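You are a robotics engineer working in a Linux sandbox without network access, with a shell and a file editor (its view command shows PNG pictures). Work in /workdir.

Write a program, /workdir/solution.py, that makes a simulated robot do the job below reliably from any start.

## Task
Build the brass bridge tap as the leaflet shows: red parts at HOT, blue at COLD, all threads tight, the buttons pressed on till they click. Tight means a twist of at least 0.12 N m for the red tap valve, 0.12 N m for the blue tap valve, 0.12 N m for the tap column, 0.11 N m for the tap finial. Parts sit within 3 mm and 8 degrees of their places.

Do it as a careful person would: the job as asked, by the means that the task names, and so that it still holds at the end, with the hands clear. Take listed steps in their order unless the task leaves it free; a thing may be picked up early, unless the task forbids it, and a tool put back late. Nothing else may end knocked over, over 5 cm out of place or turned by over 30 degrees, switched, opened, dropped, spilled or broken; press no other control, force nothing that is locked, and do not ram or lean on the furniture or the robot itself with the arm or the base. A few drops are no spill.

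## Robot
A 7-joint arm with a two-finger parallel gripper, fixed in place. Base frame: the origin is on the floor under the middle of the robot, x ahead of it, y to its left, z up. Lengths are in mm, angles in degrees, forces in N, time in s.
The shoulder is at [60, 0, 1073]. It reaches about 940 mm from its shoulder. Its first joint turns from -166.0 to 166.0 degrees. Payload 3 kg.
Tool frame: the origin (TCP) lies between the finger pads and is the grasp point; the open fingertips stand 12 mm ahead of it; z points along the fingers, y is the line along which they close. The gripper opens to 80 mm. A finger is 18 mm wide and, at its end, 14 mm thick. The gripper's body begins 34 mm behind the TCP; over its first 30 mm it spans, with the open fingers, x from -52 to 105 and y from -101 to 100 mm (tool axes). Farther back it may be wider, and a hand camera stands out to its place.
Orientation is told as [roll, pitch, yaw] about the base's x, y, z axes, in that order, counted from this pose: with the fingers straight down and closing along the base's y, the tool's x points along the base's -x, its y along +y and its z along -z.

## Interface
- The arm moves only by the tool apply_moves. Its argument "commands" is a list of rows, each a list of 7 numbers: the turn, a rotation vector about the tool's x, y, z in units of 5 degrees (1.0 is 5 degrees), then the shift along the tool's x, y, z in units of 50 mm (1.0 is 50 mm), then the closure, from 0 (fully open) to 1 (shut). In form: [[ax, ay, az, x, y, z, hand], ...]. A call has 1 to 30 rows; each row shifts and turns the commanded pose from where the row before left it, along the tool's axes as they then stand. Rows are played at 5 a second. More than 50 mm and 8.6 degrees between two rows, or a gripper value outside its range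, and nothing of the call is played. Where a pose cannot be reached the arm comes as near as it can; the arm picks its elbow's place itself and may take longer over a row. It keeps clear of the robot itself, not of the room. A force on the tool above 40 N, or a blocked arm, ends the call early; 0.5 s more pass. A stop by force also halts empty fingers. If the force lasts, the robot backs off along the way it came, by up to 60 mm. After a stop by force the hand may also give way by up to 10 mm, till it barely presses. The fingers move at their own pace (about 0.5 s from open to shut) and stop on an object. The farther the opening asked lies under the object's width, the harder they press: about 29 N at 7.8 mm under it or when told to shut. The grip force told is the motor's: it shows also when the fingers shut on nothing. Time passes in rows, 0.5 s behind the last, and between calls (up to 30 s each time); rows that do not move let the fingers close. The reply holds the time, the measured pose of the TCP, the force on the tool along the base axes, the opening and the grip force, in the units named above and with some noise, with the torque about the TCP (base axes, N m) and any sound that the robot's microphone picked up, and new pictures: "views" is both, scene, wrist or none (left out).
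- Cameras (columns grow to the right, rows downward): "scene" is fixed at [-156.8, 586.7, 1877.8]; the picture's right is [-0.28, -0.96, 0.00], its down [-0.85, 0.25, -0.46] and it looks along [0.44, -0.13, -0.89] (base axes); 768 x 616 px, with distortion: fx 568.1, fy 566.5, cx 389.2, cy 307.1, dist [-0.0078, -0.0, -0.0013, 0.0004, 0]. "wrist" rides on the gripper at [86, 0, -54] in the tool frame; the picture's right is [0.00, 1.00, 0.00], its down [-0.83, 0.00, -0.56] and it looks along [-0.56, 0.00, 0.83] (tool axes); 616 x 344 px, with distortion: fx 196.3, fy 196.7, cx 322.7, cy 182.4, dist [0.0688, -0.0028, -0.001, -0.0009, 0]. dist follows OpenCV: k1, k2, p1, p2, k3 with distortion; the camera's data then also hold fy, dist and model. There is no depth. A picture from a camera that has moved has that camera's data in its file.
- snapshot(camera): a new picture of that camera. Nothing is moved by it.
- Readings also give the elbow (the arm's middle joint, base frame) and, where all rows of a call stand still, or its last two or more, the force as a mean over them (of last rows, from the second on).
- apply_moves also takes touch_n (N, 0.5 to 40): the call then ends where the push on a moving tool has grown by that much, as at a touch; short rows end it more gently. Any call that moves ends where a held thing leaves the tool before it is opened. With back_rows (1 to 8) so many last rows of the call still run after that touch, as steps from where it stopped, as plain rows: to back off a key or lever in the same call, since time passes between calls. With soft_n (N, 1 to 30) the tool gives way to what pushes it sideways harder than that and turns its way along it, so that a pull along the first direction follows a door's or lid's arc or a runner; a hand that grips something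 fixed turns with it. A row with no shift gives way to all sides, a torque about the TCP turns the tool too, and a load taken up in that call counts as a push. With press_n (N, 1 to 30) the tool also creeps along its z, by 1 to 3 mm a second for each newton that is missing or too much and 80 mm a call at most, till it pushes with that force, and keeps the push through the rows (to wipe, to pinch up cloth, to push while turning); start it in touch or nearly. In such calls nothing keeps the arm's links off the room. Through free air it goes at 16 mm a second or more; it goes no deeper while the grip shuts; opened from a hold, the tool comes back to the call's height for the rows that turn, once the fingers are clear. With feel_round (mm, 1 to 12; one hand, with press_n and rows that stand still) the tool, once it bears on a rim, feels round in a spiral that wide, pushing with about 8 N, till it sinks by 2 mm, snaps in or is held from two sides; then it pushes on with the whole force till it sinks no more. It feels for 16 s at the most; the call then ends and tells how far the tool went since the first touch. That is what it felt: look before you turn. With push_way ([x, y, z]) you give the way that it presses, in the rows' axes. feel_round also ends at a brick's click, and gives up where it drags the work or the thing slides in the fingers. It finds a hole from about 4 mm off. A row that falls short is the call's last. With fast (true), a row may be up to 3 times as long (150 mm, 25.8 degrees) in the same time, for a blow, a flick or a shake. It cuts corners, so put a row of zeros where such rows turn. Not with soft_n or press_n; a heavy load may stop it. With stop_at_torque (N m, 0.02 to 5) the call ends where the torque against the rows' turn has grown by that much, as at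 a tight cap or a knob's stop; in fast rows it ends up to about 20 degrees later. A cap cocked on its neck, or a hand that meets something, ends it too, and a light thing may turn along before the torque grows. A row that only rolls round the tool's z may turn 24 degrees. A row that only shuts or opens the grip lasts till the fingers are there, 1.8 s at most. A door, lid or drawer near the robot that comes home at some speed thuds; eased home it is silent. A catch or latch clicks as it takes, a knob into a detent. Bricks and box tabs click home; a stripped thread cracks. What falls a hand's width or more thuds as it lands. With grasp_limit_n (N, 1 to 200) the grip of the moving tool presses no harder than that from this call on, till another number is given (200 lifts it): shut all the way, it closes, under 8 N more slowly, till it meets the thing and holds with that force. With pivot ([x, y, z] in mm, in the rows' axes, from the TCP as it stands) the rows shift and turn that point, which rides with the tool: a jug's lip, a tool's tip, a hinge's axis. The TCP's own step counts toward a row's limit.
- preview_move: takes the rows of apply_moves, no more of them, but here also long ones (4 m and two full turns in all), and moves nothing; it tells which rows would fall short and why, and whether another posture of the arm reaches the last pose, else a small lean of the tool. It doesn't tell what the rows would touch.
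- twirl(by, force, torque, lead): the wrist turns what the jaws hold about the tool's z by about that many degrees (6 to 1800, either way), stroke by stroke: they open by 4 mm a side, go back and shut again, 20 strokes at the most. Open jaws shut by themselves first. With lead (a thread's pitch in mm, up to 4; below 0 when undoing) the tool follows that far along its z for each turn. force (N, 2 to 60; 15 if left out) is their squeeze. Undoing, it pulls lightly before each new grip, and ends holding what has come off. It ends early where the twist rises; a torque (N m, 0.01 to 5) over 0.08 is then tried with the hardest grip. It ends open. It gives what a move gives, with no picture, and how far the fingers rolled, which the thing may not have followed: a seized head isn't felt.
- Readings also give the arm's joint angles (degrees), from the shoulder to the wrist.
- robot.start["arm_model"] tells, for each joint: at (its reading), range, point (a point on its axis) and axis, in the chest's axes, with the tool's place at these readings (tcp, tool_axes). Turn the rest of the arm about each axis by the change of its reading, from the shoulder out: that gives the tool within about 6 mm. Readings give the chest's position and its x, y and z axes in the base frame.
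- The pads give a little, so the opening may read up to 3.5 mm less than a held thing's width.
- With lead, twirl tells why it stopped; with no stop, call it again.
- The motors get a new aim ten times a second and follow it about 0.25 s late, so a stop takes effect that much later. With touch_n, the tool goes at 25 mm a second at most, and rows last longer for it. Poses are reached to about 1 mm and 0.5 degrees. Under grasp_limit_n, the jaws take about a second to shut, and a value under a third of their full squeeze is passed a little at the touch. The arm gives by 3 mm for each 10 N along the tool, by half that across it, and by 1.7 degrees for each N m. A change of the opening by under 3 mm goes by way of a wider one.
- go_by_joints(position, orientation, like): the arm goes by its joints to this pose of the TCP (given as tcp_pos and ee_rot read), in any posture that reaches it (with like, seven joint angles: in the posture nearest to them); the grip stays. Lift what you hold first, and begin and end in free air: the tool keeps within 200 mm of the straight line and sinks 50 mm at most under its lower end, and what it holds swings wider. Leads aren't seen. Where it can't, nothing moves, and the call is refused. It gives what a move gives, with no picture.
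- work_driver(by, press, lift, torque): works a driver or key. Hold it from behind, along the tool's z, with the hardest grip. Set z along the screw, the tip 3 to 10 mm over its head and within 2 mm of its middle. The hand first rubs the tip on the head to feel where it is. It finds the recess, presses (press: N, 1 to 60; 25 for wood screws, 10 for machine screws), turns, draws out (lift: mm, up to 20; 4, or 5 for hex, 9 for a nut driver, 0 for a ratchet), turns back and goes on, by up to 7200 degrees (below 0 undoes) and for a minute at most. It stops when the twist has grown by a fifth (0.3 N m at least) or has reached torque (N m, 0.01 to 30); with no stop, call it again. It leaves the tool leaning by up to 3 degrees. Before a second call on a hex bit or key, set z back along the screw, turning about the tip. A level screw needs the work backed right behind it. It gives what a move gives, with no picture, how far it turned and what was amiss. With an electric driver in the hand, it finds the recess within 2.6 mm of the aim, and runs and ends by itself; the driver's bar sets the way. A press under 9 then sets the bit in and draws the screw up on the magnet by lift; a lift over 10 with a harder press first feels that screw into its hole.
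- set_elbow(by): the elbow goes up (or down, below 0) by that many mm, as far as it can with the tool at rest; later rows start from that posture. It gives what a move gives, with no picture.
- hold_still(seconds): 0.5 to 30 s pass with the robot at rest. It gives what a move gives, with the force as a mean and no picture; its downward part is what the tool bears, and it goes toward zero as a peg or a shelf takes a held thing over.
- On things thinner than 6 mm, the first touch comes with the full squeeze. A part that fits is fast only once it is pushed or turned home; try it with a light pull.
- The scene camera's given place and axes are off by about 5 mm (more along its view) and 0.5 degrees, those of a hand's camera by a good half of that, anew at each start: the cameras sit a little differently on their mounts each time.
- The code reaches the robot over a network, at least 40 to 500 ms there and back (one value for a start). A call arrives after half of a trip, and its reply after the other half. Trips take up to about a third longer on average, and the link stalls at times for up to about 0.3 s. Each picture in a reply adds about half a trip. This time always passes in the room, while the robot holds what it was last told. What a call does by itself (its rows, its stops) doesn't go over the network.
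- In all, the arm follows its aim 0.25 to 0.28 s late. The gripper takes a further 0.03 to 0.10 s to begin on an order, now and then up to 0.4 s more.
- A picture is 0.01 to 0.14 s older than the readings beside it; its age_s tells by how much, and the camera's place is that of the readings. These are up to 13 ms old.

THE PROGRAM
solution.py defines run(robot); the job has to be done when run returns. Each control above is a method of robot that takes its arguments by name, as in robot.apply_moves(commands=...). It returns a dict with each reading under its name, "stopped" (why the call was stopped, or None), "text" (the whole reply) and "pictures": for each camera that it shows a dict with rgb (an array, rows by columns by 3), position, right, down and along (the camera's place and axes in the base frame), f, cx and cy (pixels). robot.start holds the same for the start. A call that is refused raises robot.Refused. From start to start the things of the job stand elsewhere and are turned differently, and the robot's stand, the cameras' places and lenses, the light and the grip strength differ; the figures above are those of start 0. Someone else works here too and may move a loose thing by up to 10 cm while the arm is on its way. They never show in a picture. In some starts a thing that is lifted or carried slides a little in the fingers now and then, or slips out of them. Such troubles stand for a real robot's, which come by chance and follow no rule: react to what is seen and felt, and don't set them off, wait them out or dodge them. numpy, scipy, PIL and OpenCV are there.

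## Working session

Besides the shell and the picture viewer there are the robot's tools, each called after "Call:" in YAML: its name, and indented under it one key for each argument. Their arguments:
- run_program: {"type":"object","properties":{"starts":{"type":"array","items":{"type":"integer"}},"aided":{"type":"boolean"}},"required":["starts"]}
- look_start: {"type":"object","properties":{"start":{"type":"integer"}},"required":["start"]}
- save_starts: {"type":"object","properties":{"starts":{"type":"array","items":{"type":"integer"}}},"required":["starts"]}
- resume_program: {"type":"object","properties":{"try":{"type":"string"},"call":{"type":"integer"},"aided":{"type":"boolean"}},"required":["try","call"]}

Start 0 reads:
time: 0.0
tcp_pos: [426.5, 39.7, 1230.7]
ee_rot: [0.0, 0.0, 0.0]
force: [0.8, 0.5, 0.3]
ft_torque: [0.02, 0.0, 0.0]
gripper_width: 80.0
finger_force: 0.0
joint angles: [2.4, -34.0, 2.7, 127.8, 1.5, 86.2, 4.6]
elbow: [-46.2, 0.3, 1381.2]
chest position: [-0.1, 0.0, 1073.0]
chest axes: [[1.0, 0.0002, 0.0], [-0.0002, 1.0, 0.0], [0.0, 0.0, 1.0]]
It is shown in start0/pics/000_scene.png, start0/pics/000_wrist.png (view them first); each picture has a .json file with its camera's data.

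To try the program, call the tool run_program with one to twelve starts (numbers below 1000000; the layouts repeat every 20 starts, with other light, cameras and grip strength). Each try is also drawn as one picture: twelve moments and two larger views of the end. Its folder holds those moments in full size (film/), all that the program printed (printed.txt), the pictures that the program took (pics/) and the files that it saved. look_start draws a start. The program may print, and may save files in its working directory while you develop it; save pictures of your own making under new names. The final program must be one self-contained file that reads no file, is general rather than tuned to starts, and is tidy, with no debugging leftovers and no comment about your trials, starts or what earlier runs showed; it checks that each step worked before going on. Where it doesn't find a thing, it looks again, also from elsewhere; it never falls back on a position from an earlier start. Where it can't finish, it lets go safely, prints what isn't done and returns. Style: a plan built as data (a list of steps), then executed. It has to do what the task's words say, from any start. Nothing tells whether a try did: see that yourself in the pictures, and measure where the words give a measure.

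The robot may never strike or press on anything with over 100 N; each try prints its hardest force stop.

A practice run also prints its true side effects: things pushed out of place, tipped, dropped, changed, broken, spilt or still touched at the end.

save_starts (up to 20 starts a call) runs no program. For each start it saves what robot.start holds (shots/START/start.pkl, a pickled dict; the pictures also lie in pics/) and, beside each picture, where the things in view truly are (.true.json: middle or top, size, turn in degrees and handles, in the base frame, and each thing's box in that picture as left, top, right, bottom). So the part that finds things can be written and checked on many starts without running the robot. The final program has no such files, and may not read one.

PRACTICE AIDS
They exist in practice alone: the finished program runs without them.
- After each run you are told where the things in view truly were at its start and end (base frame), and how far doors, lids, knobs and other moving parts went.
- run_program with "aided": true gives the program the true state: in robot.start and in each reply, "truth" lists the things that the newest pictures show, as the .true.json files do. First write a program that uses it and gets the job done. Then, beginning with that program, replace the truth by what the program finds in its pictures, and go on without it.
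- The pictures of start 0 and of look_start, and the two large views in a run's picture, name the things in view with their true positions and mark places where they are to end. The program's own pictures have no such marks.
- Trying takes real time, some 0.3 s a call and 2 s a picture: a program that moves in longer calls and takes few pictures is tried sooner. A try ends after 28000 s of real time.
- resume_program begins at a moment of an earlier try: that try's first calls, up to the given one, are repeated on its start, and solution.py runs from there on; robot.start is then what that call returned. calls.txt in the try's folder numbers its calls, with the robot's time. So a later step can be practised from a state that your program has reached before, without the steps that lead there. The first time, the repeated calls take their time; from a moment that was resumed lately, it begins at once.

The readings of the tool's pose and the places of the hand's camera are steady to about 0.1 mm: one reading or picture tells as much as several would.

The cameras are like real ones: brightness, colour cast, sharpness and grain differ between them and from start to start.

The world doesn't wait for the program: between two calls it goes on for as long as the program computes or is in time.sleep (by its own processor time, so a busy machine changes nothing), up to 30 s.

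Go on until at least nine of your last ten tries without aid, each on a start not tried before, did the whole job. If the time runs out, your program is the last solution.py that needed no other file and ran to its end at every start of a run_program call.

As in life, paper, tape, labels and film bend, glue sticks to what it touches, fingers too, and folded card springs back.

```bash
cd /workdir; ls -laR . | head -60; cat start0/pics/*.json; nproc; free -g; python3 -V; pip list 2>/dev/null
```

```text
.:
total 16
drwxr-xr-x  4 agent agent 4096 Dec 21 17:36 .
drwxr-xr-x 22 root  root  4096 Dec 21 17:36 ..
drwxr-xr-x  2 agent agent 4096 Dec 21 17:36 pics
drwxr-xr-x  3 agent agent 4096 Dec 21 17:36 start0

./pics:
total 8
drwxr-xr-x 2 agent agent 4096 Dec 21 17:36 .
drwxr-xr-x 4 agent agent 4096 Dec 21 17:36 ..

./start0:
total 12
drwxr-xr-x 3 agent agent 4096 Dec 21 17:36 .
drwxr-xr-x 4 agent agent 4096 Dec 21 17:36 ..
drwxr-xr-x 2 agent agent 4096 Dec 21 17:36 pics

./start0/pics:
total 996
drwxr-xr-x 2 agent agent   4096 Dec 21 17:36 .
drwxr-xr-x 3 agent agent   4096 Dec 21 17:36 ..
-rw-r--r-- 1 agent agent    272 Jan  1  1970 000_scene.json
-rw-r--r-- 1 agent agent 690957 Jan  1  1970 000_scene.png
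-rw-r--r-- 1 agent agent    272 Jan  1  1970 000_wrist.json
-rw-r--r-- 1 agent agent 311146 Jan  1  1970 000_wrist.png
{"position": [-156.8, 586.7, 1877.8], "right": [-0.2801, -0.96, 0.0], "down": [-0.8509, 0.2483, -0.463], "along": [0.4445, -0.1297, -0.8864], "f": 568.1, "cx": 389.2, "cy": 307.1, "fy": 566.5, "dist": [-0.0078, -0.0, -0.0013, 0.0004, 0], "model": "radial", "age_s": 0.114}{"position": [339.9, 39.0, 1285.1], "right": [0.0008, 1.0, -0.0014], "down": [0.8278, 0.0001, 0.5612], "along": [0.5612, -0.0017, -0.8278], "f": 196.3, "cx": 322.7, "cy": 182.4, "fy": 196.7, "dist": [0.0688, -0.0028, -0.001, -0.0009, 0], "model": "radial", "age_s": 0.032}2
               total        used        free      shared  buff/cache   available
Mem:               3           0           3           0           0           3
Swap:              0           0           0
Python 3.13.15
```

View /workdir/start0/pics/000_scene.png

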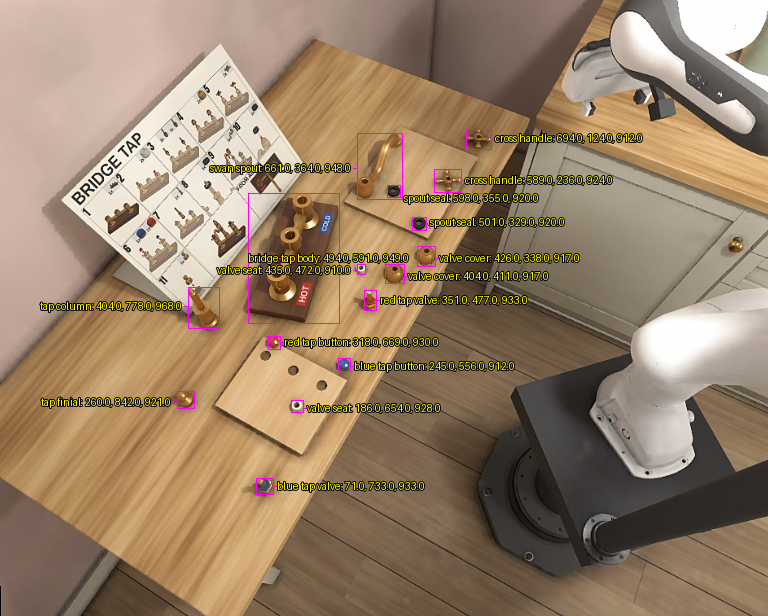

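View /workdir/start0/pics/000_wrist.png

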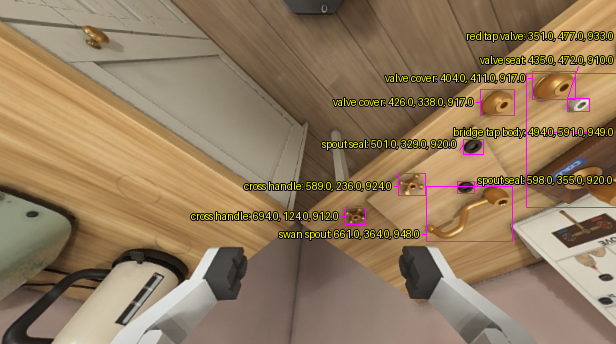

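Call:
save_starts:
  starts: [0,1,2,3,4,5,6,7,8,9,10,11,12,13,14,15,16,17,18,19]

```text
shots/0: start.pkl, pics/000_scene.true.json, pics/000_wrist.true.json
shots/1: start.pkl, pics/000_scene.true.json, pics/000_wrist.true.json
shots/2: start.pkl, pics/000_scene.true.json, pics/000_wrist.true.json
shots/3: start.pkl, pics/000_scene.true.json, pics/000_wrist.true.json
shots/4: start.pkl, pics/000_scene.true.json, pics/000_wrist.true.json
shots/5: start.pkl, pics/000_scene.true.json, pics/000_wrist.true.json
shots/6: start.pkl, pics/000_scene.true.json, pics/000_wrist.true.json
shots/7: start.pkl, pics/000_scene.true.json, pics/000_wrist.true.json
shots/8: start.pkl, pics/000_scene.true.json, pics/000_wrist.true.json
shots/9: start.pkl, pics/000_scene.true.json, pics/000_wrist.true.json
shots/10: start.pkl, pics/000_scene.true.json, pics/000_wrist.true.json
shots/11: start.pkl, pics/000_scene.true.json, pics/000_wrist.true.json
shots/12: start.pkl, pics/000_scene.true.json, pics/000_wrist.true.json
shots/13: start.pkl, pics/000_scene.true.json, pics/000_wrist.true.json
shots/14: start.pkl, pics/000_scene.true.json, pics/000_wrist.true.json
shots/15: start.pkl, pics/000_scene.true.json, pics/000_wrist.true.json
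shots/16: start.pkl, pics/000_scene.true.json, pics/000_wrist.true.json
shots/17: start.pkl, pics/000_scene.true.json, pics/000_wrist.true.json
shots/18: start.pkl, pics/000_scene.true.json, pics/000_wrist.true.json
shots/19: start.pkl, pics/000_scene.true.json, pics/000_wrist.true.json
```

```bash
cd /workdir; ls -la shots/0 shots/0/pics; cat shots/0/pics/000_scene.true.json; echo; python3 -c "
import pickle
s=pickle.load(open('shots/0/start.pkl','rb'))
for k,v in s.items():
    if k=='pictures':
        for c,p in v.items(): print(c,{a:(b if a!='rgb' else b.shape) for a,b in p.items()})
    else: print(k,':',v)
import numpy,scipy,cv2,PIL
print(numpy.__version__,scipy.__version__,cv2.__version__,PIL.__version__)
"; python3 -c "help('modules')" 2>/dev/null | head -120; which gcc g++ cc clang
```

```text
shots/0:
total 2024
drwxr-xr-x  3 agent agent    4096 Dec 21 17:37 .
drwxr-xr-x 22 agent agent    4096 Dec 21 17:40 ..
drwxr-xr-x  2 agent agent    4096 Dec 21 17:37 pics
-rw-r--r--  1 agent agent 2057858 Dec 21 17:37 start.pkl

shots/0/pics:
total 988
drwxr-xr-x 2 agent agent   4096 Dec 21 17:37 .
drwxr-xr-x 3 agent agent   4096 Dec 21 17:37 ..
-rw-r--r-- 1 agent agent    272 Jan  1  1970 000_scene.json
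-rw-r--r-- 1 agent agent 680361 Jan  1  1970 000_scene.png
-rw-r--r-- 1 agent agent   2761 Jan  1  1970 000_scene.true.json
-rw-r--r-- 1 agent agent    272 Jan  1  1970 000_wrist.json
-rw-r--r-- 1 agent agent 300620 Jan  1  1970 000_wrist.png
-rw-r--r-- 1 agent agent   2580 Jan  1  1970 000_wrist.true.json
{"time_s": 0.0, "things": [{"name": "bridge tap body", "centre": [494.0, 591.0, 949.0], "size": [270.0, 110.0, 90.0], "yaw": -28.0, "tilt": 0, "foot_top_z": [904.0, 994.0], "box": [248, 193, 339, 323]}, {"name": "valve seat", "centre": [435.0, 472.0, 910.0], "size": [18.0, 18.0, 12.0], "yaw": -123.0, "tilt": 0, "foot_top_z": [904.0, 916.0], "box": [357, 264, 365, 274]}, {"name": "valve cover", "centre": [404.0, 411.0, 917.0], "size": [36.0, 36.0, 27.0], "yaw": -165.0, "tilt": 0, "foot_top_z": [904.0, 931.0], "box": [385, 264, 404, 283]}, {"name": "cross handle", "centre": [589.0, 236.0, 924.0], "size": [57.0, 57.0, 16.0], "yaw": -13.0, "tilt": 0, "foot_top_z": [916.0, 932.0], "box": [434, 169, 461, 192]}, {"name": "valve seat", "centre": [186.0, 654.0, 928.0], "size": [18.0, 18.0, 12.0], "yaw": 85.0, "tilt": 0, "foot_top_z": [922.0, 934.0], "box": [291, 400, 303, 412]}, {"name": "valve cover", "centre": [426.0, 338.0, 917.0], "size": [36.0, 36.0, 27.0], "yaw": 180.0, "tilt": 0, "foot_top_z": [904.0, 931.0], "box": [417, 246, 435, 266]}, {"name": "cross handle", "centre": [694.0, 124.0, 912.0], "size": [57.0, 57.0, 16.0], "yaw": -112.0, "tilt": 0, "foot_top_z": [904.0, 920.0], "box": [466, 129, 491, 149]}, {"name": "spout seal", "centre": [501.0, 329.0, 920.0], "size": [28.0, 28.0, 9.0], "yaw": -23.0, "tilt": 0, "foot_top_z": [916.0, 925.0], "box": [412, 217, 426, 230]}, {"name": "swan spout", "centre": [661.0, 364.0, 948.0], "size": [35.0, 173.0, 70.0], "yaw": 45.0, "tilt":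 4, "foot_top_z": [907.0, 988.0], "box": [357, 133, 402, 199]}, {"name": "spout seal", "centre": [598.0, 355.0, 920.0], "size": [28.0, 28.0, 9.0], "yaw": -83.0, "tilt": 0, "foot_top_z": [916.0, 925.0], "box": [387, 185, 400, 197]}, {"name": "red tap valve", "centre": [351.0, 477.0, 933.0], "size": [22.0, 25.0, 58.0], "yaw": 7.0, "tilt": 0, "foot_top_z": [904.0, 962.0], "box": [364, 290, 376, 310]}, {"name": "red tap button", "centre": [318.0, 669.0, 930.0], "size": [22.0, 22.0, 16.0], "yaw": -117.0, "tilt": 0, "foot_top_z": [922.0, 938.0], "box": [268, 336, 280, 349]}, {"name": "blue tap valve", "centre": [71.0, 733.0, 933.0], "size": [22.0, 25.0, 58.0], "yaw": -80.0, "tilt": 0, "foot_top_z": [904.0, 962.0], "box": [256, 478, 273, 494]}, {"name": "blue tap button", "centre": [245.0, 556.0, 912.0], "size": [22.0, 22.0, 16.0], "yaw": -4.0, "tilt": 0, "foot_top_z": [904.0, 920.0], "box": [338, 358, 350, 371]}, {"name": "tap column", "centre": [404.0, 778.0, 968.0], "size": [33.0, 33.0, 128.0], "yaw": -138.0, "tilt": 0, "foot_top_z": [904.0, 1032.0], "box": [188, 287, 219, 328]}, {"name": "tap finial", "centre": [260.0, 842.0, 921.0], "size": [26.0, 26.0, 35.0], "yaw": -107.0, "tilt": 0, "foot_top_z": [904.0, 939.0], "box": [177, 391, 194, 408]}]}
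stopped : None
text : time: 0.0
tcp_pos: [426.5, 39.7, 1230.7]
ee_rot: [0.0, 0.0, 0.0]
force: [0.8, 0.5, 0.3]
ft_torque: [0.02, 0.0, 0.0]
gripper_width: 80.0
finger_force: 0.0
joint angles: [2.4, -34.0, 2.7, 127.8, 1.5, 86.2, 4.6]
elbow: [-46.2, 0.3, 1381.2]
chest position: [-0.1, 0.0, 1073.0]
chest axes: [[1.0, 0.0002, 0.0], [-0.0002, 1.0, 0.0], [0.0, 0.0, 1.0]]
time : 0.0
tcp_pos : [426.5, 39.7, 1230.7]
ee_rot : [0.0, 0.0, 0.0]
force : [0.8, 0.5, 0.3]
ft_torque : [0.02, 0.0, 0.0]
gripper_width : 80.0
finger_force : 0.0
joint angles : [2.4, -34.0, 2.7, 127.8, 1.5, 86.2, 4.6]
elbow : [-46.2, 0.3, 1381.2]
chest position : [-0.1, 0.0, 1073.0]
chest axes : [[1.0, 0.0002, 0.0], [-0.0002, 1.0, 0.0], [0.0, 0.0, 1.0]]
scene {'position': array([-156.8,  586.7, 1877.8]), 'right': array([-0.2801, -0.96  ,  0.    ]), 'down': array([-0.8509,  0.2483, -0.463 ]), 'along': array([ 0.4445, -0.1297, -0.8864]), 'f': 568.1, 'cx': 389.2, 'cy': 307.1, 'fy': 566.5, 'dist': array([-0.0078, -0.    , -0.0013,  0.0004,  0.    ]), 'model': 'radial', 'age_s': 0.114, 'rgb': (616, 768, 3)}
wrist {'position': array([ 339.9,   39. , 1285.1]), 'right': array([ 8.0e-04,  1.0e+00, -1.4e-03]), 'down': array([8.278e-01, 1.000e-04, 5.612e-01]), 'along': array([ 0.5612, -0.0017, -0.8278]), 'f': 196.3, 'cx': 322.7, 'cy': 182.4, 'fy': 196.7, 'dist': array([ 0.0688, -0.0028, -0.001 , -0.0009,  0.    ]), 'model': 'radial', 'age_s': 0.032, 'rgb': (344, 616, 3)}
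arm_model : {'at': [2.44, -34.02, 2.72, 127.8, 1.52, 86.19, 4.58], 'range': [[-164.0, 164.0], [-99.0, 99.0], [-164.0, 164.0], [6.0, 174.0], [-164.0, 164.0], [-33.0, 179.0], [-209.0, 119.0]], 'point': [[60.0, 0.0, 0.0], [60.0, 0.0, 0.0], [-116.6, -7.5, 261.9], [-48.5, -0.7, 308.0], [338.7, 32.6, 364.8], [338.7, 32.6, 364.8], [426.4, 39.6, 257.8]], 'axis': [[0.0, 0.0, 1.0], [-0.0425, 0.9991, 0.0], [-0.5589, -0.0238, 0.8289], [-0.0818, 0.9963, -0.0266], [0.9946, 0.0798, -0.0665], [-0.08, 0.9968, 0.0], [-0.0001, 0.0, -1.0]], 'slides': [False, False, False, False, False, False, False], 'tcp': [426.4, 39.6, 157.8], 'tool_axes': [[-1.0, -0.0003, 0.0001], [-0.0003, 1.0, 0.0], [-0.0001, 0.0, -1.0]]}
2.3.5 1.16.1 4.12.0 12.3.0

Please wait a moment while I gather a list of all available modules...

OpenGL              _stat               fcntl               readline
PIL                 _statistics         filecmp             reprlib
__future__          _string             fileinput           resource
__hello__           _strptime           fnmatch             rlcompleter
__phello__          _struct             fractions           robot_link
_abc                _suggestions        fsspec              runpy
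_aix_support        _symtable           ftplib              sched
_android_support    _sysconfig          functools           scipy
_apple_support      _sysconfigdata__linux_x86_64-linux-gnu gc                  secrets
_ast                _testbuffer         genericpath         select
_asyncio            _testcapi           getopt              selectors
_bisect             _testclinic         getpass             shelve
_blake2             _testclinic_limited gettext             shlex
_bz2                _testexternalinspection glfw                shutil
_codecs             _testimportmultiple glob                signal
_codecs_cn          _testinternalcapi   graphlib            site
_codecs_hk          _testlimitedcapi    grp                 smtplib
_codecs_iso2022     _testmultiphase     gzip                socket
_codecs_jp          _testsinglephase    hashlib             socketserver
_codecs_kr          _thread             heapq               sqlite3
_codecs_tw          _threading_local    hmac                sre_compile
_collections        _tokenize           html                sre_constants
_collections_abc    _tracemalloc        http                sre_parse
_colorize           _typing             idlelib             ssl
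_compat_pickle      _uuid               imaplib             stat
_compression        _warnings           importlib           statistics
_contextvars        _weakref            importlib_resources string
_csv                _weakrefset         inspect             stringprep
_ctypes             _xxtestfuzz         io                  struct
_ctypes_test        _zoneinfo           ipaddress           subprocess
_curses             abc                 itertools           symtable
_curses_panel       absl                json                sys
_datetime           antigravity         keyword             sysconfig
_dbm                argparse            linecache           syslog
_decimal            array               locale              tabnanny
_elementtree        ast                 logging             tarfile
_functools          asyncio             lzma                tempfile
_gdbm               atexit              mailbox             termios
_hashlib            base64              marshal             test
_heapq              bdb                 math                textwrap
_imp                binascii            mimetypes           this
_interpchannels     bisect              mmap                threading
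_interpqueues       builtins            modulefinder        time
_interpreters       bz2                 mujoco              timeit
_io                 cProfile            multiprocessing     tkinter
_ios_support        calendar            netrc               token
_json               cmath               ntpath              tokenize
_locale             cmd                 nturl2path          tomllib
_lsprof             code                numbers             trace
_lzma               codecs              numpy               traceback
_markupbase         codeop              opcode              tracemalloc
_md5                collections         operator            tty
_multibytecodec     colorsys            optparse            turtle
_multiprocessing    compileall          os                  turtledemo
_opcode             concurrent          pathlib             types
_opcode_metadata    configparser        pdb                 typing
_operator           contextlib          pickle              typing_extensions
_osx_support        contextvars         pickletools         unicodedata
_pickle             copy                pkgutil             unittest
_posixshmem         copyreg             platform            urllib
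_posixsubprocess    csv                 plistlib            uuid
_py_abc             ctypes              poplib              venv
_pydatetime         curses              posix               warnings
_pydecimal          cv2                 posixpath           wave
_pyio               dataclasses         pprint              weakref
_pylong             datetime            profile             webbrowser
_pyrepl             dbm                 pstats              wsgiref
_queue              decimal             pty                 xml
_random             difflib             pwd                 xmlrpc
_sha1               dis                 py_compile          xxlimited
_sha2               doctest             pyclbr              xxlimited_35
_sha3               email               pydoc               xxsubtype
_signal             encodings           pydoc_data          zipapp
_sitebuiltins       ensurepip           pyexpat             zipfile
_socket             enum                queue               zipimport
_sqlite3            errno               quopri              zipp
_sre                etils               random              zlib
_ssl                faulthandler        re                  zoneinfo

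Enter any module name to get more help.  Or, type "modules spam" to search
for modules whose name or summary contain the string "spam".
which: no gcc in (/usr/local/sbin:/usr/local/bin:/usr/sbin:/usr/bin:/sbin:/bin)
which: no g++ in (/usr/local/sbin:/usr/local/bin:/usr/sbin:/usr/bin:/sbin:/bin)
which: no cc in (/usr/local/sbin:/usr/local/bin:/usr/sbin:/usr/bin:/sbin:/bin)
which: no clang in (/usr/local/sbin:/usr/local/bin:/usr/sbin:/usr/bin:/sbin:/bin)
```

```bash
cd /workdir; mkdir -p tmp; python3 -c "
import cv2,numpy as np
im=cv2.imread('shots/0/pics/000_scene.png')
c=im[30:330,50:350]
cv2.imwrite('tmp/a.png',cv2.resize(c,None,fx=4,fy=4,interpolation=cv2.INTER_CUBIC))
c=im[110:510,160:510]
cv2.imwrite('tmp/b.png',cv2.resize(c,None,fx=3,fy=3,interpolation=cv2.INTER_CUBIC))
for j in range(2):
    ims=[cv2.resize(cv2.imread(f'shots/{i}/pics/000_scene.png'),None,fx=0.6,fy=0.6,interpolation=cv2.INTER_AREA) for i in range(j*10,j*10+10)]
    ims+= [np.zeros_like(ims[0])]*2
    cv2.imwrite(f'tmp/m{j}.png',np.vstack([np.hstack(ims[k*4:k*4+4]) for k in range(3)]))
"
```

```text
(no output)
```

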